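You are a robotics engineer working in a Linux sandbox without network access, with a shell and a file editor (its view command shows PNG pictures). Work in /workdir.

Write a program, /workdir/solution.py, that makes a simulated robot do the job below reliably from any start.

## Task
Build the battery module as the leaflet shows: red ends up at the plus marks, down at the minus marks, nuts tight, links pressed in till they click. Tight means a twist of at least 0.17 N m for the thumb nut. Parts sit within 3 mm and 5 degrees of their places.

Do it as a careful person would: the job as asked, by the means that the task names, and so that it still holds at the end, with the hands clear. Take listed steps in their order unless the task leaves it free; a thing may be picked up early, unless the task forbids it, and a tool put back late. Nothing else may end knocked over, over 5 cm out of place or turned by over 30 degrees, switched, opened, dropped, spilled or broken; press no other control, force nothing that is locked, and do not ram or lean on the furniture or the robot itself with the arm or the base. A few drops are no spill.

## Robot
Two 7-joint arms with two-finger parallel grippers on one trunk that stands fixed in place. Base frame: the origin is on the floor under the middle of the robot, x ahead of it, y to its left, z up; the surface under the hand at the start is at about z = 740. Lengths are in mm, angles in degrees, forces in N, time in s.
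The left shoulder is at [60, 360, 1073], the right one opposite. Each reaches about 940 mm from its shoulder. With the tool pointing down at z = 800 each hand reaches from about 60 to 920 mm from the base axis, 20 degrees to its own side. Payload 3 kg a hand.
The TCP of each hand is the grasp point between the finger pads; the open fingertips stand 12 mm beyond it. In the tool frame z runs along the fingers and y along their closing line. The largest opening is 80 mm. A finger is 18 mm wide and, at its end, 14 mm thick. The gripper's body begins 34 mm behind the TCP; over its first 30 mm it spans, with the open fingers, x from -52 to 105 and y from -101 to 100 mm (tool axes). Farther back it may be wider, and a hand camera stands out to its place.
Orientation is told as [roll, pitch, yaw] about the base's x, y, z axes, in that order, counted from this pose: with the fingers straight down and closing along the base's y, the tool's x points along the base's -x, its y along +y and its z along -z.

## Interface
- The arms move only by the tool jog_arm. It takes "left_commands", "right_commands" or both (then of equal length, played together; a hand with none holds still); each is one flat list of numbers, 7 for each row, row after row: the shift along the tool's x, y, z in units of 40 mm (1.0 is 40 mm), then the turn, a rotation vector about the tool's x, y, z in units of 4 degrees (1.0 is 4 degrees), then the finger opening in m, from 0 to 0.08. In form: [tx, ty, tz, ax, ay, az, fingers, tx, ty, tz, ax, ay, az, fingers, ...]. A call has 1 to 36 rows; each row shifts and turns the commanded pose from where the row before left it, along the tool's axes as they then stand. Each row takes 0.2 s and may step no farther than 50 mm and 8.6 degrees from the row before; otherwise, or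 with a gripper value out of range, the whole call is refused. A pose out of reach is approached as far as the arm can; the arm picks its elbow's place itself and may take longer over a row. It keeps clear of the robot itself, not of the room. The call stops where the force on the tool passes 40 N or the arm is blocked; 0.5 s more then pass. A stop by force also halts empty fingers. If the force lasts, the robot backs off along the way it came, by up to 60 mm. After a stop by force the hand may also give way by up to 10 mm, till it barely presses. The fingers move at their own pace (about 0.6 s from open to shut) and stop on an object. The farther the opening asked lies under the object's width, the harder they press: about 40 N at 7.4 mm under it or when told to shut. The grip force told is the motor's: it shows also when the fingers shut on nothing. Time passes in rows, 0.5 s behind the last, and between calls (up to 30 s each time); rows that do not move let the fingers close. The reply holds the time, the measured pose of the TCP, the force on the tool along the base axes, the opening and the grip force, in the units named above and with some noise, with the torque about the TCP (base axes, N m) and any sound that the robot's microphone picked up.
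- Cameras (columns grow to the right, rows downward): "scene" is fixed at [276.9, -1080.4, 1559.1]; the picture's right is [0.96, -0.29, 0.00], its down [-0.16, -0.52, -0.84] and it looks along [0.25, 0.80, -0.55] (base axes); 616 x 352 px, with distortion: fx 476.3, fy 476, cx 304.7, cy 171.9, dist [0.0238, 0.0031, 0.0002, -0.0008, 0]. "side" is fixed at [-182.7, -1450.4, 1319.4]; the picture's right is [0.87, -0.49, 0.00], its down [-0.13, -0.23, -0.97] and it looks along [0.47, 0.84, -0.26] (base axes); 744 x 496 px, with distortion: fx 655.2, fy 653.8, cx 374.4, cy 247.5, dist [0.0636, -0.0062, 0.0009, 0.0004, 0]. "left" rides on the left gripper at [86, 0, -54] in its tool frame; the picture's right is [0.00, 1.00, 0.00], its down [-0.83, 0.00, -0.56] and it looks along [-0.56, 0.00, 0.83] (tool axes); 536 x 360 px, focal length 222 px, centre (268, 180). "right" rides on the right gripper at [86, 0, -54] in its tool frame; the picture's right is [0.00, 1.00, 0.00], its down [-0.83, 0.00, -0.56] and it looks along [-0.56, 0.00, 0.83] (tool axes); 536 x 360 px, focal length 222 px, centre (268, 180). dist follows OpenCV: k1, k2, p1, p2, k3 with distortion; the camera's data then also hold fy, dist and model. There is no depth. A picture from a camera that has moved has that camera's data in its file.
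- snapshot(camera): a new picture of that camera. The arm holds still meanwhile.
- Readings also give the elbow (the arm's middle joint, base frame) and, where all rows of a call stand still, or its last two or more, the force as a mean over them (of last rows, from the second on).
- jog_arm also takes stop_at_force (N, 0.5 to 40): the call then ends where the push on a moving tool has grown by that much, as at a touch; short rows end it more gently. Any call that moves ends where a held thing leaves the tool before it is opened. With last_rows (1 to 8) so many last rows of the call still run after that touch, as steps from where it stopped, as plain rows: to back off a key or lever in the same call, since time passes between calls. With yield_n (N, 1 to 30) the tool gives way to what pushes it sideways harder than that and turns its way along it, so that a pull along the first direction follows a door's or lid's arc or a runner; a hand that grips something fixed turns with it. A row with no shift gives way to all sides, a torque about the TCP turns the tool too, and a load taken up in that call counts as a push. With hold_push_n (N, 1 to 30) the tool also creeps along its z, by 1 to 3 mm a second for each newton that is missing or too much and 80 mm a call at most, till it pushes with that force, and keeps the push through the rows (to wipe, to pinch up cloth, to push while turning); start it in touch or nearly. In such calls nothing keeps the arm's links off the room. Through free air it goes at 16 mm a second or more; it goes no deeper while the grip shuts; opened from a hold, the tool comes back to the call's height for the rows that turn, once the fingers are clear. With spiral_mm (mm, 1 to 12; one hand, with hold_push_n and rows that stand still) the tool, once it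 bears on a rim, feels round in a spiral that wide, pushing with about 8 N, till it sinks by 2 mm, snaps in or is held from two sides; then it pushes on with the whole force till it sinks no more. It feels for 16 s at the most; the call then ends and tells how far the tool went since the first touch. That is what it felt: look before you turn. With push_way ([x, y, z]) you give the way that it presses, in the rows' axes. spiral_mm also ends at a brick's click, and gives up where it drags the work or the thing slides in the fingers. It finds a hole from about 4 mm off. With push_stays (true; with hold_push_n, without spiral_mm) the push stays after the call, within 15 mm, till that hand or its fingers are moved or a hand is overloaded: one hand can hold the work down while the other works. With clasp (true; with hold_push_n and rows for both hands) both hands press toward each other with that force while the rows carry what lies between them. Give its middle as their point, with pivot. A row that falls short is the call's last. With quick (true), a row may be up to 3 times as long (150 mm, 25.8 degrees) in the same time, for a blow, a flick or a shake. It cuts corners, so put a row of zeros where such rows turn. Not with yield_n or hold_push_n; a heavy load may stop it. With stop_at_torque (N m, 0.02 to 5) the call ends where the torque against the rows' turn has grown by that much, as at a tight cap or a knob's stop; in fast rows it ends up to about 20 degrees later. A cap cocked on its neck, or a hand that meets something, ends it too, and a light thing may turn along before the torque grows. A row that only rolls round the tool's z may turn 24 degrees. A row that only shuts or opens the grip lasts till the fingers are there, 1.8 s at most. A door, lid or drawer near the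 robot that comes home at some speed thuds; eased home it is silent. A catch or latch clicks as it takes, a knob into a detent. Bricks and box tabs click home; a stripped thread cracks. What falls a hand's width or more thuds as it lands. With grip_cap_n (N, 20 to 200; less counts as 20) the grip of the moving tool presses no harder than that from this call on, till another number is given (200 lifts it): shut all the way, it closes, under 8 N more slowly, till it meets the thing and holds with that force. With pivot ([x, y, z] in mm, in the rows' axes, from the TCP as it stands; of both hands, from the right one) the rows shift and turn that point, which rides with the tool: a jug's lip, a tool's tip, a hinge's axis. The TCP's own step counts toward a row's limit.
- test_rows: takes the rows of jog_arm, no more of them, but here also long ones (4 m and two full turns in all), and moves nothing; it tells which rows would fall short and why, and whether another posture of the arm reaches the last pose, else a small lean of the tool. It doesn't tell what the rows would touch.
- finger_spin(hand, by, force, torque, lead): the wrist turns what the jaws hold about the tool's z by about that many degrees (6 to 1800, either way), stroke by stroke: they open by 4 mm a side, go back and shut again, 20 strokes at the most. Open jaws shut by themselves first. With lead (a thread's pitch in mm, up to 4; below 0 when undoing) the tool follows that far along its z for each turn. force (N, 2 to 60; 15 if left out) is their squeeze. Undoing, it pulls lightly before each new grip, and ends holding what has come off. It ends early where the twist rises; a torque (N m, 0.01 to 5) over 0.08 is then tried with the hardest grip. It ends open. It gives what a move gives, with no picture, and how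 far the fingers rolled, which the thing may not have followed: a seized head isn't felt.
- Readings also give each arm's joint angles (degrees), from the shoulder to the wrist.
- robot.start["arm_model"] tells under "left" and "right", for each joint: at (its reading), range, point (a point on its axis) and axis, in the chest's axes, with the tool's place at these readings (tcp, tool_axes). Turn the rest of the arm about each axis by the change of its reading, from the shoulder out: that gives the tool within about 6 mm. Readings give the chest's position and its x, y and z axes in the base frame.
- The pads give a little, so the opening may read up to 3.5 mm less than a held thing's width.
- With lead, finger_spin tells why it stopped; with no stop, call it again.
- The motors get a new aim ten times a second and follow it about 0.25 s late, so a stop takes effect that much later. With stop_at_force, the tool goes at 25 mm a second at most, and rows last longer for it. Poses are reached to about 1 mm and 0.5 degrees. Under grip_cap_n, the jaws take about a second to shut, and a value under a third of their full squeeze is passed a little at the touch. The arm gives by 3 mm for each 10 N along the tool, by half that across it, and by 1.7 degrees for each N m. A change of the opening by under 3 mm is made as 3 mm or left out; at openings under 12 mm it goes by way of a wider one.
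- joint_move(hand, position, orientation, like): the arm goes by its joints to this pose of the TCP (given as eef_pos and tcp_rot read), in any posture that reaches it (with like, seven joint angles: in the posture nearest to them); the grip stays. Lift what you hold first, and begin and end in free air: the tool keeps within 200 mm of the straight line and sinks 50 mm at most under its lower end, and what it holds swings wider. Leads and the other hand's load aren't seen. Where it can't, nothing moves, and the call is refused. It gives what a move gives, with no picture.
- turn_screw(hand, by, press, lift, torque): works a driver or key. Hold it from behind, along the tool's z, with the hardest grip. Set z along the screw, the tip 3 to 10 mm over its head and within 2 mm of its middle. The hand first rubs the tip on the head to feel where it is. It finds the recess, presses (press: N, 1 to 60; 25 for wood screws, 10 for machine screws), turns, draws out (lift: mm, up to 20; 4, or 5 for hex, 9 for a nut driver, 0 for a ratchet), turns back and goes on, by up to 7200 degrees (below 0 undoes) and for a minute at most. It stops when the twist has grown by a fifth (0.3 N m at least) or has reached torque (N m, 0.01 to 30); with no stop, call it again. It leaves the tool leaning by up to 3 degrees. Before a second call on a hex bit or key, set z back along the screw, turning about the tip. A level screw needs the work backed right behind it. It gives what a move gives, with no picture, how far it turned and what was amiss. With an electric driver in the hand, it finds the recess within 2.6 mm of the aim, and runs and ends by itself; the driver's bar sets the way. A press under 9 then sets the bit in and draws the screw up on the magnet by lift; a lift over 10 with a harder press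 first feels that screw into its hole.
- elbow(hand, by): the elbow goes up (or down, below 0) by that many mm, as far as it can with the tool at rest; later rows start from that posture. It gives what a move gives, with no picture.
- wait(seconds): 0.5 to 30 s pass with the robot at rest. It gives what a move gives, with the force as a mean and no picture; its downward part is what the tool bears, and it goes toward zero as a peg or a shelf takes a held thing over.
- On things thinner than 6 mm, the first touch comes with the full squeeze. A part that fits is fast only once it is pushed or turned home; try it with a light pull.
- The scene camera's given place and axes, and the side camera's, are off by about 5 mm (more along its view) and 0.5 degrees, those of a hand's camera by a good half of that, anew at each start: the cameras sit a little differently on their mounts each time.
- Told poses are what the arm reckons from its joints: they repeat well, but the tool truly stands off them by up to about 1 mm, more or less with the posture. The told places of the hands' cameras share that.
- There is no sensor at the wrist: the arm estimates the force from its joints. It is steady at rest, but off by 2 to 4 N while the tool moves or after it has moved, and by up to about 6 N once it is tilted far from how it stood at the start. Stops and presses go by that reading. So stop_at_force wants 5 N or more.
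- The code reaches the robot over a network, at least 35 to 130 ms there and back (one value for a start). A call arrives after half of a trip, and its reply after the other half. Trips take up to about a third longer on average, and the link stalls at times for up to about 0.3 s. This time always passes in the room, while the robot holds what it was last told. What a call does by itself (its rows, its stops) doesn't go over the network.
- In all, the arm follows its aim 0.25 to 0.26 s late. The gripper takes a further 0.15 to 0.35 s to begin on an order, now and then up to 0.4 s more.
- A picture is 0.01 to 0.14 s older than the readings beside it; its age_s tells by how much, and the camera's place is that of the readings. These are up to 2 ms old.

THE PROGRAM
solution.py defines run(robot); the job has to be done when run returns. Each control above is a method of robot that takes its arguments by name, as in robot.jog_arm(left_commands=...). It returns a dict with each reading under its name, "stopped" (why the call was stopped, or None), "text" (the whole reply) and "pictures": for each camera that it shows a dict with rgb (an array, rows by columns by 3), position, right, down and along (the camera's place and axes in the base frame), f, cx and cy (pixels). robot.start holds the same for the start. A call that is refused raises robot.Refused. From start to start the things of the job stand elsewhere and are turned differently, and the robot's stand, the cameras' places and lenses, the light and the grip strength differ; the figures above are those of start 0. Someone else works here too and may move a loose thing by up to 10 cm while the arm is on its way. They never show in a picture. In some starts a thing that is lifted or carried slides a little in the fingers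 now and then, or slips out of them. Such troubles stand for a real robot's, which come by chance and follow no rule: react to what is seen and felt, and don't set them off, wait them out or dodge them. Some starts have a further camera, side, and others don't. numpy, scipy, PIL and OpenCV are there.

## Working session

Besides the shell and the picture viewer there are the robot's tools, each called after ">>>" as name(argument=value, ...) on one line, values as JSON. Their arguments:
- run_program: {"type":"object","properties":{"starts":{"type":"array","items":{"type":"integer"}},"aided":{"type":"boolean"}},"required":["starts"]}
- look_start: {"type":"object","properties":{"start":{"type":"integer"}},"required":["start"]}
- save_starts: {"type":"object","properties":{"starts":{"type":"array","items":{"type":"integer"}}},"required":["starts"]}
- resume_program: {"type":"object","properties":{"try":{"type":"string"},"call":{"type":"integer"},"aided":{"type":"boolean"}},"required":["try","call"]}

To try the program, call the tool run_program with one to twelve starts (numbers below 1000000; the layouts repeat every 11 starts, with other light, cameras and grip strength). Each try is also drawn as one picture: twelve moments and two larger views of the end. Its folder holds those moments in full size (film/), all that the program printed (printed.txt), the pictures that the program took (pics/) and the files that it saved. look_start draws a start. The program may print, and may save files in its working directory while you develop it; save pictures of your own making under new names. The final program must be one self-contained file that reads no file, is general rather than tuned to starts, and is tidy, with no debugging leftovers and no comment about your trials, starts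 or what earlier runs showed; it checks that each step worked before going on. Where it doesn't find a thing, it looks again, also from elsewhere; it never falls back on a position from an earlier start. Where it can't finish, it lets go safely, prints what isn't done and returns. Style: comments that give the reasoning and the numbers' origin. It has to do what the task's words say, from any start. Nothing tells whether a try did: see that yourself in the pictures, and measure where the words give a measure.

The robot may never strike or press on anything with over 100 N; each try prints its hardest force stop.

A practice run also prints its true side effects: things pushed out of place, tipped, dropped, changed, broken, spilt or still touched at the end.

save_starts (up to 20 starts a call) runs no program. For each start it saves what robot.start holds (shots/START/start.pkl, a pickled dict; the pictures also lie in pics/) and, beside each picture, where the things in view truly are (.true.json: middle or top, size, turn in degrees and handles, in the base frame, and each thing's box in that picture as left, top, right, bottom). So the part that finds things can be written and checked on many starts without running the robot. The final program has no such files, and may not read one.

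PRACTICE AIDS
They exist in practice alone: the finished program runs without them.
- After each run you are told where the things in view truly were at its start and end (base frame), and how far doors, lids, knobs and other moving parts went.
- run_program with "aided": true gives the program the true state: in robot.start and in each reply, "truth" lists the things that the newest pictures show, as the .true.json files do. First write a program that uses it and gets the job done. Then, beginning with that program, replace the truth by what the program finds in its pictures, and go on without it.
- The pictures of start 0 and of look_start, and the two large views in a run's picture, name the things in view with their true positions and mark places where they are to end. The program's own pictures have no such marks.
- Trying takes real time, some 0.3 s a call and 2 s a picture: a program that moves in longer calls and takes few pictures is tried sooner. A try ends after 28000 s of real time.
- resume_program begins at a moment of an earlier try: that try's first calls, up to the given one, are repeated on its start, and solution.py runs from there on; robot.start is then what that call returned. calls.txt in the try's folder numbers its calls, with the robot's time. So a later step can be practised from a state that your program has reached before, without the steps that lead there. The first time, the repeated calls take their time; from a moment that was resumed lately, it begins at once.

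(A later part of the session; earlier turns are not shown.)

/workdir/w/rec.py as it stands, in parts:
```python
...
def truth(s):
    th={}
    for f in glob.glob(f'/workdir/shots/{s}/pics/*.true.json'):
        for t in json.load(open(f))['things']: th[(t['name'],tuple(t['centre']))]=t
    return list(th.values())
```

View /workdir/w/o.png

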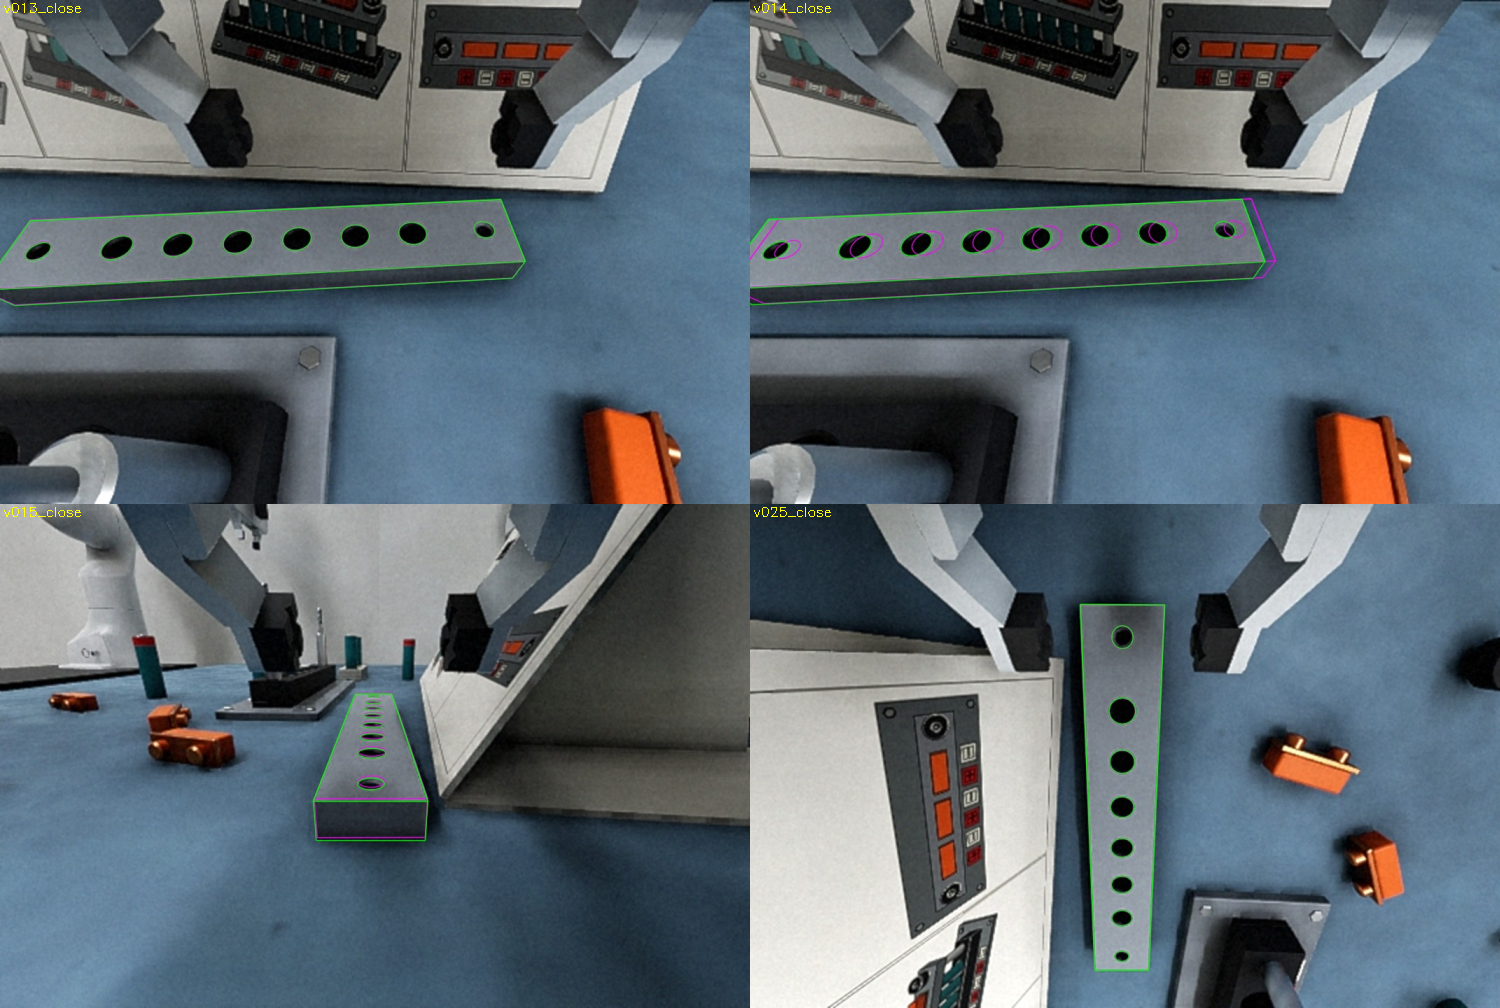

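View /workdir/runs/029_start61/film.png

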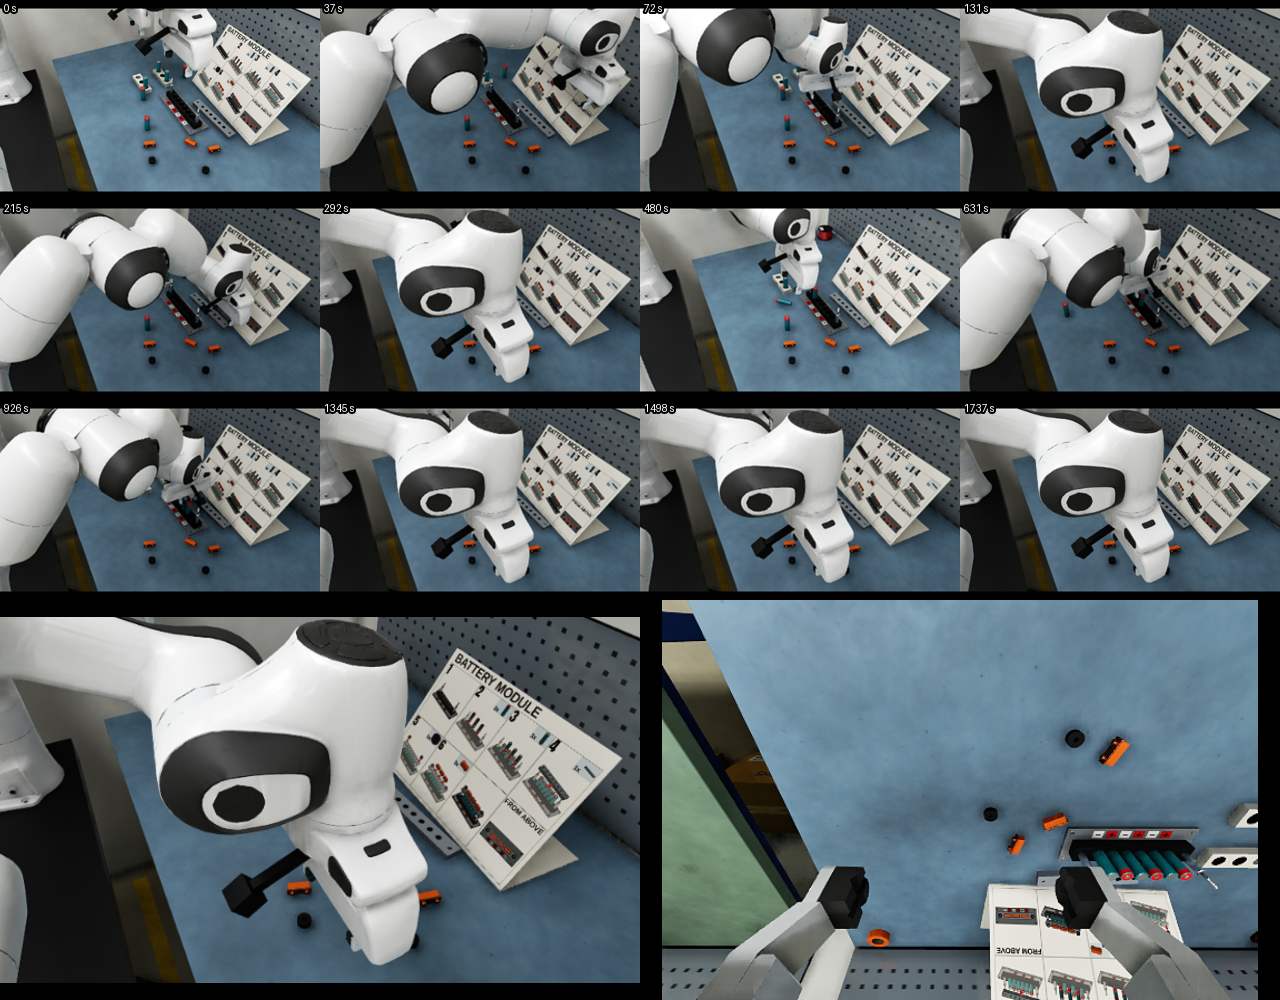

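```bash
cd /workdir; for d in runs/*_start6 runs/*_start17 runs/*_start28 runs/*_start39 runs/*_start50 runs/*_start61 runs/*_start72; do [ -f $d/log.txt ] || continue; echo == $d; grep "found leaflet\|found top" $d/log.txt | head -2;  grep "move .* top frame\|close.*top frame\|TROUBLE.*frame\|stops so far" $d/log.txt | grep -v "TEXT\|MISS" | cut -c1-150 | head -9; done
```

```text
== runs/009_start6
== runs/017_start6
  61.4   found leaflet [ 807.4 -155.   739.1] tilt 89.9 yaw -3.1
  61.4   found top frame [ 756.5 -191.4  747.3] tilt 0.4 yaw 93.7
  99.1   close#11 top frame q 0.94 [ 756.  -192.4  747.5] tilt 0.1 yaw 93.9 moved [-0.5 -1.1  0.2]
  99.1   move right top frame pick [ 756.  -238.4  766.9] lean 0 yaw 0 open 80 -> table [ 768.3 -418.   766.9] lean 0 yaw 0
 130.4   close#12 top frame q 0.94 [ 755.9 -192.1  747.5] tilt 0.0 yaw 93.9 moved [-0.   0.3 -0. ]
 130.4   move right top frame pick [ 755.9 -238.1  766.8] lean 0 yaw 0 open 80 -> table [ 768.3 -417.7  766.8] lean 0 yaw 0
 359.1   close#31 top frame q 0.94 [ 769.9 -355.2  747.1] tilt 0.4 yaw 93.7 moved [ 1.6 16.5 -0.4]
 359.1   move right top frame pick [ 773.7 -415.1  754.9] lean 6 yaw 94 open 52 -> SEAT [ 670.3 -159.5  831. ] lean 6 yaw 90
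 362.7   close#32 top frame q 0.94 [ 769.9 -355.   747.5] tilt 0.2 yaw 93.7 moved [-0.   0.2  0.4]
 362.7   move right top frame pick [ 773.7 -414.9  754.9] lean 6 yaw 94 open 52 -> SEAT [ 670.3 -159.5  830.6] lean 6 yaw 90
== runs/018_start17
  67.8   found leaflet [ 807.  -155.7  739.9] tilt 89.8 yaw -3.5
  67.8   found top frame [ 755.2 -192.3  747.4] tilt 0.3 yaw 93.5
 102.0   move right top frame pick [ 755.2 -238.3  766.8] lean 0 yaw 0 open 80 -> table [ 766.4 -417.9  766.8] lean 0 yaw 0
 106.9   close#11 top frame q 0.94 [ 755.1 -192.3  747.5] tilt 0.1 yaw 93.5 moved [-0.1 -0.   0.2]
 295.9   move right top frame pick [ 770.1 -431.8  754. ] lean 0 yaw 94 open 52 -> SEAT [ 669.4 -159.9  829.8] lean 0 yaw 90
 300.1   close#30 top frame q 0.21 [ 771.2 -293.3  747.3] tilt 0.6 yaw 106.2 moved [ 4.8 78.6 -0.1]
 300.1 TROUBLE the top frame is not where it was
 336.9   move right top frame pick [ 756.4 -239.6  766.9] lean 0 yaw 0 open 80 -> table [ 767.3 -419.3  766.9] lean 0 yaw 0
 369.1   close#37 top frame q 0.94 [ 756.1 -193.2  747.5] tilt 0.1 yaw 93.5 moved [-0.3  0.4  0.1]
 383.5   move right top frame pick [ 769.2 -403.2  756. ] lean 15 yaw -87 open 52 -> SEAT [669.4 -69.9 831.8] lean 15 yaw 90
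 388.7   close#38 top frame q 0.95 [ 769.2 -369.9  747.6] tilt 0.0 yaw 93.5 moved [1.9 3.3 0.2]
== runs/019_start17
 287.3 0 [-7.0, 61.5, 59.1, 85.8, -49.2, 54.8, -19.1] [363.9, 325.9, 1187.2] left joints allow a turn about the tool's z of: [190.0, -180.0] | stops s
 288.5 2 [-20.2, 49.9, 61.9, 104.0, -45.5, 50.5, -8.4] [335.0, 384.0, 1246.9] left joints allow a turn about the tool's z of: [210.0, -160.0] | stops 
 289.5 4 [-35.7, 39.9, 69.1, 118.6, -41.0, 48.1, -0.9] [287.9, 428.9, 1297.0] left joints allow a turn about the tool's z of: [220.0, -140.0] | stops 
 290.5 6 [-56.9, 31.6, 82.6, 130.9, -35.0, 47.0, 3.2] [224.0, 462.2, 1337.1] left joints allow a turn about the tool's z of: [230.0, -140.0] | stops s
 291.5 8 [-84.1, 30.9, 102.7, 140.3, -33.8, 50.2, 8.9] [154.9, 498.1, 1353.2] left joints allow a turn about the tool's z of: [240.0, -130.0] | stops 
 292.5 10 [-105.5, 39.2, 116.6, 146.9, -37.7, 58.0, 16.5] [85.0, 545.0, 1341.0] left joints allow a turn about the tool's z of: [250.0, -120.0] | stop
 293.4 12 [-121.6, 48.1, 124.7, 150.8, -39.4, 66.9, 20.9] [10.9, 569.0, 1318.9] left joints allow a turn about the tool's z of: [250.0, -120.0] | stop
 295.7 14 [-131.1, 49.4, 129.7, 152.2, -38.2, 69.3, 20.5] [-27.1, 556.9, 1319.1] left joints allow a turn about the tool's z of: [250.0, -110.0] | the
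== runs/021_start17
 287.0 up [ 669.8 -163.5  889.8] [8.6, 70.9, 57.4, 59.9, -47.7, 62.3, -35.0] [359.0, 243.8, 1133.9] left joints allow a turn about the tool's z of: [1
 288.7 elbow 1.7 [ 669.8 -163.8  890. ] [27.5, 57.0, 18.4, 62.2, -5.1, 53.7, -50.5] [321.1, 195.1, 1178.8] left hand out of reach, approached as far a
 289.9 rest [ 669.8 -163.8  890.1] [27.6, 57.0, 18.4, 62.1, -5.3, 53.7, -50.4] [321.1, 195.1, 1178.8] left joints allow a turn about the tool's z of: 
 290.8 elbow 0.9 [ 669.8 -163.8  890.1] [27.6, 57.0, 18.4, 62.1, -5.3, 53.7, -50.4] [321.1, 195.1, 1178.8] left hand out of reach, approached as far a
 292.1 0 [615.7 -44.8 923. ] [19.1, 31.7, 17.4, 99.9, 0.3, 43.2, -38.7] [272.0, 260.0, 1300.1] left joints allow a turn about the tool's z of: [200.0,
 293.3 3 [562.   73.3 954.7] [13.6, 12.1, 15.0, 123.2, 6.5, 41.0, -30.5] [194.9, 304.9, 1364.9] left joints allow a turn about the tool's z of: [220.0
 294.5 6 [507.7 191.8 986.9] [8.8, -6.1, 10.4, 139.6, 9.1, 44.8, -23.0] [103.9, 338.0, 1396.0] left joints allow a turn about the tool's z of: [180.0,
 295.9 9 [ 453.9  311.1 1019.1] [1.4, -22.6, 4.8, 150.5, 5.7, 51.8, -15.8] [14.1, 353.9, 1396.0] left joints allow a turn about the tool's z of: [240.
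 297.1 12 [ 400.8  429.8 1051.1] [-9.9, -35.1, -1.7, 155.2, -0.9, 59.7, -11.2] [-53.0, 342.9, 1378.9] left joints allow a turn about the tool's z of: 
== runs/022_start28
  78.2   found leaflet [ 807.7 -156.   740.8] tilt 90.3 yaw -3.0
  78.2   found top frame [ 754.8 -191.6  747.4] tilt 0.5 yaw -86.3
 113.4   move right top frame pick [ 754.8 -237.6  766.9] lean 0 yaw 0 open 80 -> table [ 762.6 -357.4  766.9] lean 0 yaw 0
 118.6   close#11 top frame q 0.84 [ 754.7 -191.5  747.5] tilt 0.4 yaw -86.2 moved [-0.2  0.2  0.1]
 327.0   move right top frame pick [ 770.4 -410.1  755.3] lean 9 yaw 94 open 52.0 -> SEAT [ 669.2 -199.6  831. ] lean 9 yaw 90
 332.4   close#30 top frame q 0.83 [ 765.2 -311.1  747.7] tilt 0.1 yaw -86.1 moved [ 1.4 -0.8  0.2]
== runs/023_start39
  78.7   found leaflet [ 802.9 -154.7  740.7] tilt 89.8 yaw -3.3
  78.7   found top frame [ 755.4 -191.7  747.4] tilt 0.6 yaw 93.6
 113.8   move right top frame pick [ 755.4 -237.7  766.9] lean 0 yaw 0 open 80 -> table [ 762.9 -357.5  766.9] lean 0 yaw 0
 120.1   close#11 top frame q 0.92 [ 755.2 -192.4  747.5] tilt 0.3 yaw 93.7 moved [-0.1 -0.7  0.1]
 808.2   move right top frame pick [ 771.8 -408.3  755.3] lean 9 yaw 94 open 52.0 -> SEAT [ 669.6 -199.6  831.3] lean 9 yaw 90
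 813.9   close#84 top frame q 0.89 [ 765.  -309.4  747.7] tilt 0.0 yaw 93.9 moved [-0.2 -0.9  0.4]
== runs/024_start50
== runs/025_start50
 103.7   found leaflet [ 807.2 -154.2  739.9] tilt 90.2 yaw -3.0
 103.7   found top frame [ 756.1 -191.5  747.6] tilt 0.3 yaw -86.5
 141.1   move right top frame pick [ 756.1 -237.5  767.1] lean 0 yaw 0 open 80 -> table [ 763.5 -357.3  767.1] lean 0 yaw 0
 148.5   close#13 top frame q 0.92 [ 756.  -191.8  747.7] tilt 0.3 yaw -86.4 moved [-0.1 -0.3  0.1]
 388.7   move right top frame pick [ 770.8 -411.1  755.3] lean 9 yaw 94 open 52.0 -> SEAT [ 670.2 -199.3  830.9] lean 9 yaw 90
 395.9   close#32 top frame q 0.89 [ 765.1 -311.2  747.7] tilt 0.0 yaw -86.5 moved [ 0.6  0.2 -0. ]
 402.5 TROUBLE the top frame was let go for the test
 529.9 TROUBLE no top frame is found
 680.8 TROUBLE no top frame can be taken
 830.4 TROUBLE no top frame can be taken
 981.5 TROUBLE no top frame is found
== runs/029_start61
  99.8   found leaflet [ 807.2 -154.7  739.8] tilt 90.0 yaw -3.1
  99.8   found top frame [ 755.3 -191.9  747.3] tilt 0.4 yaw 93.5
 207.4   move right top frame pick [ 755.1 -238.   766.7] lean 0 yaw 0 open 80 -> table [ 762.6 -357.8  766.7] lean 0 yaw 0
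 215.1   close#21 top frame q 0.91 [ 766.4 -148.7  747.5] tilt 0.3 yaw 93.2 moved [11.3 43.3  0.2]
 215.1 TROUBLE no sure grasp is found for the top frame
 999.9 TROUBLE no top frame can be taken
1083.0 TROUBLE no top frame can be taken
1162.0 TROUBLE no top frame can be taken
1238.0 TROUBLE no top frame can be taken
1314.3 TROUBLE no top frame can be taken
1390.0 TROUBLE no top frame can be taken
== runs/029_start72
  99.3   found leaflet [ 808.3 -154.6  740.2] tilt 90.0 yaw -3.0
  99.3   found top frame [ 756.3 -192.6  747.5] tilt 0.5 yaw 93.5
 136.5   move right top frame pick [ 756.3 -238.6  767. ] lean 0 yaw 0 open 80 -> table [ 763.7 -358.4  767. ] lean 0 yaw 0
 143.7   close#13 top frame q 0.93 [ 756.  -192.5  747.5] tilt 0.3 yaw 93.5 moved [-0.2  0.1  0. ]
 152.7   move right top frame pick [ 757.5 -245.   767.1] lean 0 yaw 0 open 80 -> table [ 762.5 -324.9  767.1] lean 0 yaw 0
 185.9   close#14 top frame q 0.93 [ 757.  -194.4  747.5] tilt 0.3 yaw 93.6 moved [-0.5  4.6  0. ]
 199.6   move right top frame pick [ 769.9 -377.3  762. ] lean 36 yaw 94 open 46.0 -> table [ 420.4 -560.2  761.8] lean 36 yaw 90
 208.8   close#15 top frame q 0.89 [ 763.5 -278.8  747.2] tilt 0.2 yaw 93.6 moved [-0.1 -1.3 -0.4]
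 266.9   move right top frame pick [ 770.4 -378.1  756.9] lean 51 yaw -86 open 46.0 -> table [ 370.4 -546.8  757. ] lean 51 yaw -120
 293.6   close#24 top frame q 0.91 [ 763.6 -277.9  747.3] tilt 0.2 yaw -86.4 moved [-0.7  0.3  0.1]
 293.6   move right top frame pick [ 769.8 -377.7  757.8] lean 54 yaw -86 open 46.0 -> table [ 370.4 -546.8  757.8] lean 54 yaw -120
```

```bash
cd /workdir; cat w/off.py w/t8.py w/rnd.py w/dry.py; for s in 0 1 2 3 4 5 6 7 8 9 10; do python - <<E
import sys; sys.path.insert(0,'w')
from rec import truth
print($s,[(x['name'].split()[-1],[round(v) for v in x['centre'][:2]]) for x in truth($s) if x['name'].split()[-1] in('frame','leaflet','holder','card','sheet')])
E
done
```

```text
import sys; ARGS=sys.argv[1:]; sys.argv=['x','a','b']
exec(open('/workdir/w/dry.py').read().split("if __name__")[0])
def job_at(st):
    job=Job(R()); f=lambda L:[Thing(SH[n],p) for n,p in L]
    job.holder=Thing(holder_shape(),st['holder']); job.scenery,job.built,job.loose=f(st['scenery']),f(st['built']),f(st['loose'])
    job.list_goals(np.array([0,1,0,1,0,1],bool)); job.goals=job.goals[len(job.built):]; job.park=lambda but=None:0
    return job
def states(run): return pickle.load(open(f'/workdir/runs/{run}/states.pkl','rb'))
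def topmap(things,name='',tools=(),sc=2,c=(740,0)):
    im=np.full((700,1000,3),255,np.uint8)
    P=lambda p:np.c_[500-sc*(p[:,1]-c[1]),350-sc*(p[:,0]-c[0])].astype(np.int32)
    C={'cell':(150,150,0),'link':(0,120,255),'thumb nut':(0,0,0)}
    for t in things:
        for p in t.shape.solids: cv2.polylines(im,[cv2.convexHull(P(carry(t.pose,p.corners)))],True,C.get(t.shape.name,(120,120,120)),1,cv2.LINE_AA)
    for T,o in tools:
        for b in hand_boxes(o)[:11]: cv2.polylines(im,[cv2.convexHull(P(carry(T,block(*b).corners)))],True,(0,0,255),1,cv2.LINE_AA)
    cv2.putText(im,name,(40,30),0,1,(0,0,255),2)
    return im
exec(open('/workdir/w/off.py').read())
exec('def solve'+open('/workdir/w/rnd.py').read().split('def solve')[1].split("if __name__")[0])
for run in ARGS:
    S=states(run); job=job_at(S[max(S)]); t=time.time()
    while job.goals[-1].shape is not CELL: job.goals.pop()
    try: dry(job)
    except Trouble as e: print(e)
    print(run,'%.0fs'%(time.time()-t),flush=True)
import sys; ARGS=sys.argv[1:]; sys.argv=['x','a','b']
exec(open('/workdir/w/dry.py').read().split("if __name__")[0])
def layout(seed):
    g=np.random.default_rng(seed); job=Job(R()); job.park=lambda but=None:0
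    h=np.array([g.choice([670,720,770]),g.choice([-100,-50,0,50]),TABLE],float)
    job.holder=Thing(holder_shape(),pose(h,turn(90*EZ)))
    job.scenery=[Thing(RACK,pose(h+[x,235,0],turn(90*EZ))) for x in (-80,30)]
    def gap(t,others):
        a=t.cloud(); a=a[a[:,2]<TABLE+45][:,:2]; 
        b=np.vstack([carry(o.pose,np.vstack([p.skin(5)[:,:3] for p in o.shape.solids if p.colour!='table'])) for o in others]); b=b[b[:,2]<TABLE+75]
        return cKDTree(b[:,:2]).query(a)[0].min()
    while True:
        t=Thing(LEAFLET,pose(h+[g.uniform(108,178),g.uniform(-105,55),0],turn(g.uniform(-14,14)*EZ)@ON_SIDE))
        if gap(Thing(LEAFLET,t.pose),job.things())>5: job.scenery.insert(0,t); break
    for x,y in ((-80,193),(30,193),(30,277)): job.loose.append(Thing(CELL,pose(h+[x,y,40],INVERTED)))
    for sh,n,c,r in ((FRAME,1,(-110,0),200),(CELL,3,(-40,190),230),(LINK,3,(-60,-130),180),(NUT,2,(-50,-255),180)):
        for _ in range(n):
            while True:
                d=g.uniform(-r,r,2)
                if size(d)>r: continue
                ax,z,_=sh.rests[1 if sh is LINK and g.random()<.1 else 0]
                t=Thing(sh,pose(h+[*(d+c),z],turn(g.uniform(0,360)*EZ)@ax))
                loc=carry(np.linalg.inv(job.scenery[0].pose),t.cloud())
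                if ((loc[:,0]>-12)&(abs(loc[:,2])<222)).any() or np.hypot(*t.place[:2])>990 or t.cloud()[:,0].min()<330: continue
                if gap(t,job.things())>12: job.loose.append(t); break
    job.list_goals(np.array([0,1,0,1,0,1],bool))
    return job
def solve(job,out):
    n=0
    while job.goals:
        goal=job.goals[0]
        for _ in range(12):
            part,move=job.choose(goal); a=move.arm; place=move.target@move.grasp; n+=1
            for o in job.arms:
                if o is not a: o.aim=route(o,o.home,40,job.cloud())[-1]
            route(a,raised(move.pick,45),move.opening,job.cloud()); a.aim=move.pick
            if move.width:
                a.part,a.grasp=part,move.grasp; route(a,raised(place,40),move.width,job.cloud(part))
            else: out.append('drag '+part.shape.name)
            if move.skew: out.append('skew %d'%move.skew)
            a.aim=raised(place,45); a.part=None; part.pose=settled(part.shape,move.target)
            if move.seats: job.loose.remove(part); job.built.append(part); break
        else: raise Trouble('12 moves')
        job.goals.pop(0)
    return n
if __name__=='__main__':
  for seed in (range(int(ARGS[0]),int(ARGS[1])) if ARGS[-1]!='l' else map(int,ARGS[:-1])):
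    job=layout(seed); t=time.time(); out=[]
    try: n=solve(job,out); print(seed,'ok',n,out,'%.0fs'%(time.time()-t),flush=True)
    except Trouble as e:
        g=job.goals[0]
        print(seed,'FAIL',g.name,e,out,job.holder.place[:2],[(p.place-job.holder.place)[:2].round().tolist() for p in job.loose if p.shape is g.shape],'%.0fs'%(time.time()-t),flush=True)
import sys,time,pickle
sys.path.insert(0,'/workdir/w'); from rec import truth
exec(''.join(open('/workdir/src/'+f).read() for f in ('a_head.py','b_shapes.py','c_vision.py','d_arm.py','e_plan.py','f_job.py')))
np.set_printoptions(precision=1,suppress=True,linewidth=170)
log=print if len(sys.argv)<3 else lambda *a:0
class R:
    Refused=ValueError
    start={k:v for h,s in(('left',1),('right',-1)) for k,v in {h+'_eef_pos':[400,430*s,1050],h+'_tcp_rot':[0,0,0],h+'_gripper_width':80,h+'_joint angles':[0]*7,'text':''}.items()}
    def test_rows(s,**k): return {'text':'every row is in reach'}
SH={s.name:s for s in (CELL,FRAME,NUT,LINK,RACK,LEAFLET,holder_shape())}
def load(s):
    job=Job(R())
    T=[Thing(SH[n],p) for n,p in pickle.load(open(f'/workdir/w/things{s}.pkl','rb'))]
    job.holder=T[0]; job.scenery=[t for t in T if t.shape in(LEAFLET,RACK)]; job.loose=[t for t in T if t.shape in PARTS]
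    for t in job.loose:
        if t.shape is NUT: t.pose=pose([*t.place[:2],748.3])
        if t.shape is LINK:
            x=min([x for x in truth(s) if 'link' in x['name']],key=lambda x:np.linalg.norm(x['centre']-t.place))
            if abs(x['tilt']-angle(t.pose[:3,2],EZ))>20: t.pose=pose([*x['centre'][:2],747.6],turn(x['yaw']*EZ)@turn(93*EX))
    job.park=lambda but=None:0
    job.list_goals(np.array([0,1,0,1,0,1],bool))
    return job
def dry(job,verbose=True):
    for goal in list(job.goals):
        job.goals=job.goals[job.goals.index(goal):]
        for _ in range(7):
            t=time.time()
            try: part,move=job.choose(goal); seat=move.seats
            except Trouble as e: print('   !!',goal.name,e); break
            t1=time.time()-t
            a=move.arm; place=move.target@move.grasp
            for o in job.arms:
                if o is not a: o.aim=o.home
            try:
                w1=route(a,raised(move.pick,45),move.opening,job.cloud()); a.aim=move.pick; a.part,a.grasp=part,move.grasp
                w2=route(a,raised(place,40),move.width,job.cloud(part))
            except Trouble as e: print('   !! route'); w1=w2=[place]
            a.aim=raised(place,45); a.part=None
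            f=lambda T:'%s l%.0f%s y%.0f'%(T[:3,3].round(),angle(T[:3,2],-EZ),'v' if T[2,0]<-0.01 else '^' if T[2,0]>0.01 else '',a.wrist_angles(T)[1])
            if verbose: print(f'{goal.name[-10:]:10s}',a.side[0],f(move.pick),'o%.0f'%(move.opening-move.width),'->','SEAT' if seat else ('tab' if move.width else 'DRAG')+' '+part.shape.name,f(place),'z%.0f/%d'%(max(p[2,3] for p in w2),len(w2)),'%.1f+%.1fs'%(t1,time.time()-t-t1))
            part.pose=move.target
            if seat: job.loose.remove(part); job.built.append(part); break
if __name__=='__main__':
  for s in map(int,sys.argv[1:]):
    print('== start',s); dry(load(s))
0 [('frame', [534, -29])]
1 [('frame', [472, 162]), ('leaflet', [874, -62])]
2 [('frame', [476, 91]), ('leaflet', [956, -22])]
3 [('frame', [557, 83])]
4 [('frame', [500, -53])]
5 [('frame', [607, 12])]
6 [('frame', [756, -192])]
7 [('frame', [463, -93])]
8 [('frame', [599, 80])]
9 [('frame', [486, -19])]
10 [('frame', [509, 87])]
```

```bash
cd /workdir; for f in $(grep -l "DROPPED top frame\|top frame slipped" runs/*/log.txt); do echo "== $f"; awk '/DROPPED top frame|top frame slipped/{print substr($0,1,90); k=1} k&&/found top frame/{print substr($0,1,90); k=0}' $f; done; echo; grep -c "slipped out" runs/02[2-9]*/printed.txt | grep -v ":0"; grep -h "slipped out" runs/0[12]*/printed.txt | sed 's/.*: the//' | sort | uniq -c
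```

```text
== runs/024_start46/log.txt
 824.0 DROPPED top frame [529.  91. 792.] left joints allow a turn about the tool's z of: 
 870.6   found top frame [503.4  86.4 747.4] tilt 0.3 yaw -150.2
 891.4 DROPPED top frame [509.  78. 780.] left joints allow a turn about the tool's z of: 
 940.7   found top frame [506.8  75.4 747.2] tilt 0.0 yaw 4.6
 970.9 TROUBLE the top frame slipped out of the fingers
1017.5   found top frame [506.6  72.7 747.3] tilt 0.3 yaw -174.9
== runs/024_start49/log.txt
 629.1 DROPPED top frame [748.  72. 877.] left joints allow a turn about the tool's z of: 
 681.7   found top frame [677.2  29.7 747. ] tilt 0.4 yaw 82.3
 701.7 DROPPED top frame [770. -50. 933.] right joints allow a turn about the tool's z of:
 752.3   found top frame [670.9  57.2 746.8] tilt 0.5 yaw -89.8
== runs/024_start54/log.txt
 597.0 DROPPED top frame [733.  40. 877.] left joints allow a turn about the tool's z of: 
 647.4   found top frame [682.4  27.5 747.1] tilt 0.2 yaw 83.5
== runs/025_start44/log.txt
 590.0 DROPPED top frame [553. -44. 791.] right joints allow a turn about the tool's z of:
 637.7   found top frame [539.  -32.4 747.2] tilt 0.3 yaw -133.5
 662.8 DROPPED top frame [557.  -4. 838.] left joints allow a turn about the tool's z of: 
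 710.1   found top frame [536.5 -31.4 747.6] tilt 0.2 yaw 47.8
== runs/025_start45/log.txt
 511.2 DROPPED top frame [474. 138. 780.] left joints allow a turn about the tool's z of: 
 561.9   found top frame [469.5 148.  747.1] tilt 0.2 yaw -17.3
 589.9 DROPPED top frame [509. 134. 809.] left joints allow a turn about the tool's z of: 
 639.7   found top frame [493.3 140.3 747.2] tilt 0.2 yaw -160.8
== runs/025_start50/log.txt
 402.5 DROPPED top frame [ 674. -220.  911.] right joints allow a turn about the tool's z 
 680.8   found top frame [696.5 -77.9 746.2] tilt 179.2 yaw 89.8
== runs/025_start51/log.txt
 621.8 DROPPED top frame [581. -95. 833.] right joints allow a turn about the tool's z of:
 669.4   found top frame [550.3 -94.4 746.9] tilt 0.3 yaw -84.3
 695.5 DROPPED top frame [660. -69. 943.] right joints allow a turn about the tool's z of:
 744.4   found top frame [ 502.2 -117.   747.1] tilt 0.2 yaw 129.0
== runs/025_start53/log.txt
 437.6 DROPPED top frame [513. -15. 789.] left joints allow a turn about the tool's z of: 
 490.8   found top frame [494.5 -17.7 747. ] tilt 0.2 yaw 105.2
 511.7 DROPPED top frame [631.  -5. 876.] right joints allow a turn about the tool's z of:
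 565.9   found top frame [527.7 -21.3 747.1] tilt 179.9 yaw 109.9
 595.0 TROUBLE the top frame slipped out of the fingers
 644.7   found top frame [509.1 -23.4 746.9] tilt 180.0 yaw -86.5
== runs/025_start56/log.txt
 612.3 DROPPED top frame [527.  98. 824.] left joints allow a turn about the tool's z of: 
 659.4   found top frame [507.5 104.2 747.9] tilt 0.0 yaw -54.9
 685.0 DROPPED top frame [606.  59. 876.] right joints allow a turn about the tool's z of:
 737.5   found top frame [580.8  70.3 748. ] tilt 0.2 yaw 102.1
== runs/025_start58/log.txt
 419.6 DROPPED top frame [727.  29. 876.] left joints allow a turn about the tool's z of: 
 472.1   found top frame [645.7   5.6 756.8] tilt 172.1 yaw -88.2
 511.7 DROPPED top frame [541.  73. 832.] left joints allow a turn about the tool's z of: 
 560.7   found top frame [577.9  42.4 746.9] tilt 179.9 yaw 94.7
== runs/029_start62/log.txt
 748.3 DROPPED top frame [565. -96. 808.] right joints allow a turn about the tool's z of:
 800.6   found top frame [526.6 -94.9 747.5] tilt 0.2 yaw -84.1

runs/022_start24/printed.txt:4
runs/022_start25/printed.txt:2
runs/022_start26/printed.txt:1
runs/022_start27/printed.txt:1
runs/022_start29/printed.txt:2
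runs/022_start30/printed.txt:2
runs/023_start38/printed.txt:1
runs/023_start39/printed.txt:1
runs/023_start40/printed.txt:2
runs/023_start41/printed.txt:1
runs/023_start42/printed.txt:1
runs/023_start47/printed.txt:2
runs/024_start46/printed.txt:3
runs/025_start44/printed.txt:2
runs/025_start45/printed.txt:2
runs/025_start48/printed.txt:2
runs/025_start53/printed.txt:4
runs/029_start59/printed.txt:3
runs/029_start60/printed.txt:2
runs/029_start61/printed.txt:1
runs/029_start64/printed.txt:2
runs/029_start66/printed.txt:4
     26  cell slipped out of the fingers
     19  link slipped out of the fingers
      6  thumb nut slipped out of the fingers
      2  top frame slipped out of the fingers
```

```bash
cd /workdir; for s in 60 68; do echo == $s; cat runs/029_start$s/printed.txt | cut -c1-120 | uniq -c; grep "DROPPED\|TROUBLE\|  move \|close#\|found top" runs/029_start$s/log.txt | cut -c1-150 | head -42; done
```

```text
== 60
      1 staging: the top frame is not where it was
      1 cell 3: the cell slipped out of the fingers
      2 cell 3: the cell was let go for the test
      1 cell 3: the left arm did not get through: stopped in row 4 (left hand): the force on the tool changed by as much as was 
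      1 cell 3: the right arm did not get through: stopped in row 3 (right hand): the force on the tool changed by as much as wa
      1 cell 3: the cell was let go for the test
      1 cell 5: the cell slipped out of the fingers
     10 cell 6: no cell can be taken
      1 Giving up: ten tries have failed. Not done: cell 6, top frame, right thumb nut, left thumb nut, link 1-2, link 3-4, link
  94.6   found top frame [606.7  10.8 747.1] tilt 0.2 yaw -47.1
  94.6   move left top frame pick [606.7  10.8 756. ] lean 15 yaw -47 open 52.0 -> table [527.3  53.9 851. ] lean 75 yaw 30
 122.2   close#13 top frame q 0.96 [606.6  11.5 747.3] tilt 0.1 yaw -47.1 moved [-0.1  0.7  0.2]
 153.3   move right top frame pick [519.6  49.5 877. ] lean 75 yaw -60 open 30.6 -> table [532.6  26.9 758. ] lean 15 yaw 120
 166.0   close#15 top frame q 0.15 [509.3  73.4 851.2] tilt 89.8 yaw -46.4 moved [-10.3  24.    0.2]
 299.1   move left cell pick [856.2 148.3 804. ] lean 21 yaw -180 open 37.0 -> SEAT [769.6 114.5 818. ] lean 21 yaw -120
 336.6   close#40 cell q 0.78 [857.4 148.3 775. ] tilt 0.0 yaw -161.0 moved [ 1.2  0.  -0. ]
 356.9   move left cell pick [759.8 212.5 803.8] lean 6 yaw -120 open 37.0 -> SEAT [769.6  62.5 818. ] lean 6 yaw -30
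 365.3   close#43 cell q 0.75 [760.3 213.5 775. ] tilt 0.0 yaw 107.9 moved [0.5 1.1 0.2]
 373.2 TROUBLE the cell slipped out of the fingers
 529.5   move left cell pick [637.4 201.  803.9] lean 6 yaw -0 open 37.0 -> SEAT [769.6  62.5 818. ] lean 6 yaw -30
 535.3   close#68 cell q 0.84 [636.3 201.  775. ] tilt 0.0 yaw -123.3 moved [-1.1 -0.1  0.1]
 542.0 DROPPED cell [770.  63. 851.] left joints allow a turn about the tool's z of: [220.0, -140.0]
 542.0 TROUBLE the cell was let go for the test
 670.2   move left cell pick [794.  236.9 809. ] lean 36 yaw 45 open 37.0 -> table [574.1  74.6 757.8] lean 54 yaw 60
 706.5   close#93 cell q 0.84 [797.3 240.3 780. ] tilt 180.0 yaw -126.8 moved [-1.8 -1.8 -0.1]
 726.7   move left cell pick [743.9 244.  757. ] lean 27 yaw 25 open 80.0 -> table [557.9 209.5 756.8] lean 12 yaw 0
 744.8   close#95 cell q 0.83 [743.9 244.  750.5] tilt 90.0 yaw -154.8 moved [ 0. -0.  0.]
 744.8   move left cell pick [746.6 245.2 758.7] lean 27 yaw 25 open 80.0 -> table [759.6 455.1 757.2] lean 33 yaw -90
 751.7   close#96 cell q 0.84 [743.4 245.  750.5] tilt 90.0 yaw -154.7 moved [-0.5  1.  -0. ]
 759.0 DROPPED cell [738. 363. 800.] left joints allow a turn about the tool's z of: [190.0, -170.0]
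 759.0 TROUBLE the cell was let go for the test
 882.7   move left cell pick [541.   22.6 757.1] lean 30 yaw -120 open 37.0 -> table [565.3  52.7 806.3] lean 60 yaw -150
 919.8   close#121 cell q 0.83 [557.4  50.7 750.5] tilt 90.0 yaw -30.4 moved [ 0.6  1.  -0.1]
 924.2 TROUBLE the left arm did not get through: stopped in row 4 (left hand): the force on the tool changed by as much as was asked; the commanded po
 971.4   found top frame [391.6 -26.2 747.3] tilt 0.3 yaw -149.8
1006.7   move left link pick [873.3  43.5 771.3] lean 36 yaw -195 open 80 -> table [888.1  91.2 771.3] lean 36 yaw -195
1017.7   close#130 link q 0.74 [858.7  -1.2 747.6] tilt 93.0 yaw 75.7 moved [-2.5 -0.3  0. ]
1030.6   move left link pick [889.7  89.6 771.2] lean 30 yaw -195 open 80 -> table [881.6 118.5 771.2] lean 30 yaw -195
1037.4   close#131 link q 0.73 [876.8  44.  747.6] tilt 93.0 yaw 73.0 moved [ 0.7 -1.6 -0. ]
1050.0   move left link pick [872.1  72.7 757.1] lean 30 yaw -197 open 55.4 -> table [636.1   7.5 757.1] lean 30 yaw 30
1053.9   close#132 link q 0.83 [871.   73.6 747.6] tilt 93.0 yaw 74.5 moved [ 2.7 -0.3  0. ]
1092.3   move right cell pick [542.5  25.  756. ] lean 15 yaw 60 open 37.0 -> table [562.4 124.6 804. ] lean 75 yaw -60
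1099.6   close#133 cell q 0.74 [557.8  50.6 750.5] tilt 90.0 yaw -30.2 moved [0.6 0.6 0. ]
1103.8 TROUBLE the right arm did not get through: stopped in row 3 (right hand): the force on the tool changed by as much as was asked; the commanded 
1153.1   found top frame [414.9 -12.3 746.9] tilt 0.2 yaw 30.3
1188.4   move left cell pick [551.8  41.4 756. ] lean 15 yaw 60 open 37.0 -> table [556.8 164.6 785. ] lean 75 yaw -120
1196.9   close#142 cell q 0.72 [557.6  50.5 750.5] tilt 89.9 yaw -30.3 moved [0.7 0.5 0. ]
1217.6   move left cell pick [742.7 286.3 754.1] lean 0 yaw -4 open 80.0 -> table [759.6 449.5 754. ] lean 0 yaw 30
1241.2   close#144 cell q 0.69 [742.4 287.6 750.5] tilt 90.0 yaw 163.1 moved [-0.3  1.3 -0.1]
1248.6 DROPPED cell [760. 449. 795.] left joints allow a turn about the tool's z of: [250.0, -120.0]
1248.6 TROUBLE the cell was let go for the test
== 68
      1 staging: the top frame is not where it was
      1 cell 3: the cell was let go for the test
      1 cell 5: the cell was let go for the test
      1 cell 2: the cell was let go for the test
     10 cell 6: no cell is found
      1 Giving up: ten tries have failed. Not done: cell 6, top frame, right thumb nut, left thumb nut, link 1-2, link 3-4, link
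 105.0   found top frame [476.   91.6 747.1] tilt 0.2 yaw 12.0
 105.0   move left top frame pick [476.   91.6 756. ] lean 15 yaw -168 open 52.0 -> table [438.8  50.1 851. ] lean 75 yaw -0
 132.9   close#13 top frame q 0.95 [475.6  91.6 747.7] tilt 0.2 yaw 11.9 moved [-0.3 -0.   0.5]
 155.0   move left top frame pick [429.9  50.1 877. ] lean 75 yaw -90 open 30.6 -> table [455.9  10.1 758. ] lean 15 yaw -180
 163.3   close#15 top frame q 0.17 [410.8 115.4 747.6] tilt 0.4 yaw -89.8 moved [ -19.1   65.3 -103.4]
 218.9   found top frame [288.7 423.6 747. ] tilt 0.4 yaw 89.7
 218.9   move left cell pick [646.7 139.1 803.9] lean 6 yaw -0 open 37.0 -> SEAT [719.8 115.1 818. ] lean 6 yaw -75
 253.2   close#24 cell q 0.80 [646.7 138.9 775. ] tilt 0.0 yaw 113.1 moved [ 0.  -0.2  0.1]
 293.0   move left cell pick [694.6 213.1 804. ] lean 0 yaw -75 open 37.0 -> SEAT [719.9  63.1 818. ] lean 0 yaw -60
 297.4   close#27 cell q 0.76 [694.6 213.4 775. ] tilt 0.0 yaw -170.4 moved [-0.1  0.3 -0. ]
 304.3 DROPPED cell [620.  96. 830.] left joints allow a turn about the tool's z of: [200.0, -190.0]
 304.3 TROUBLE the cell was let go for the test
 461.0   move left cell pick [622.  111.3 804. ] lean 0 yaw 0 open 37.0 -> SEAT [719.9  63.1 818. ] lean 0 yaw -60
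 467.1   close#52 cell q 0.85 [621.6 111.1 775. ] tilt 0.0 yaw 90.2 moved [-0.4 -0.2  0. ]
 486.8   move left cell pick [578.7 183.3 803.9] lean 0 yaw -60 open 37.0 -> SEAT [719.9  11.1 818. ] lean 0 yaw -75
 491.5   close#55 cell q 0.83 [578.3 183.6 775. ] tilt 0.0 yaw -44.4 moved [-0.4  0.3  0.1]
 497.9 DROPPED cell [641.  47. 834.] left joints allow a turn about the tool's z of: [200.0, -190.0]
 497.9 TROUBLE the cell was let go for the test
 653.6   move left cell pick [631.6  69.6 803.9] lean 0 yaw 0 open 37.0 -> SEAT [719.9  11.1 818. ] lean 0 yaw -75
 659.9   close#80 cell q 0.81 [631.1  69.4 775. ] tilt 0.0 yaw 149.0 moved [-0.5 -0.2  0.1]
 679.4   move left cell pick [749.8 243.  808.9] lean 0 yaw -75 open 37.0 -> SEAT [719.9  89.1 818. ] lean 0 yaw -90
 684.6   close#83 cell q 0.83 [749.6 243.2 780. ] tilt 180.0 yaw -41.0 moved [-0.2  0.3  0.1]
 691.3 DROPPED cell [766. 151. 902.] left joints allow a turn about the tool's z of: [170.0, -190.0]
 691.3 TROUBLE the cell was let go for the test
 850.8   move left cell pick [640.  243.2 808.9] lean 0 yaw 0 open 37.0 -> SEAT [719.9  89.1 818. ] lean 0 yaw -90
 857.8   close#108 cell q 0.78 [639.6 243.  780. ] tilt 180.0 yaw -153.8 moved [-0.4 -0.2  0.1]
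 879.6   move left cell pick [749.9 327.2 809. ] lean 0 yaw -90 open 37.0 -> SEAT [719.9  37.1 818. ] lean 0 yaw -90
 885.8   close#111 cell q 0.87 [750.  327.2 780. ] tilt 180.0 yaw -86.8 moved [0.1 0.1 0. ]
 911.0 TROUBLE no cell is found
1033.2 TROUBLE no cell is found
1181.0 TROUBLE no cell is found
1327.8 TROUBLE no cell is found
1474.0 TROUBLE no cell is found
1547.7   found top frame [288.7 423.3 747.6] tilt 0.5 yaw 89.7
1620.8 TROUBLE no cell is found
1694.3   found top frame [289.4 -31.1 747.4] tilt 0.4 yaw -90.2
1767.2 TROUBLE no cell is found
1914.1 TROUBLE no cell is found
2061.3 TROUBLE no cell is found
2209.8 TROUBLE no cell is found
```

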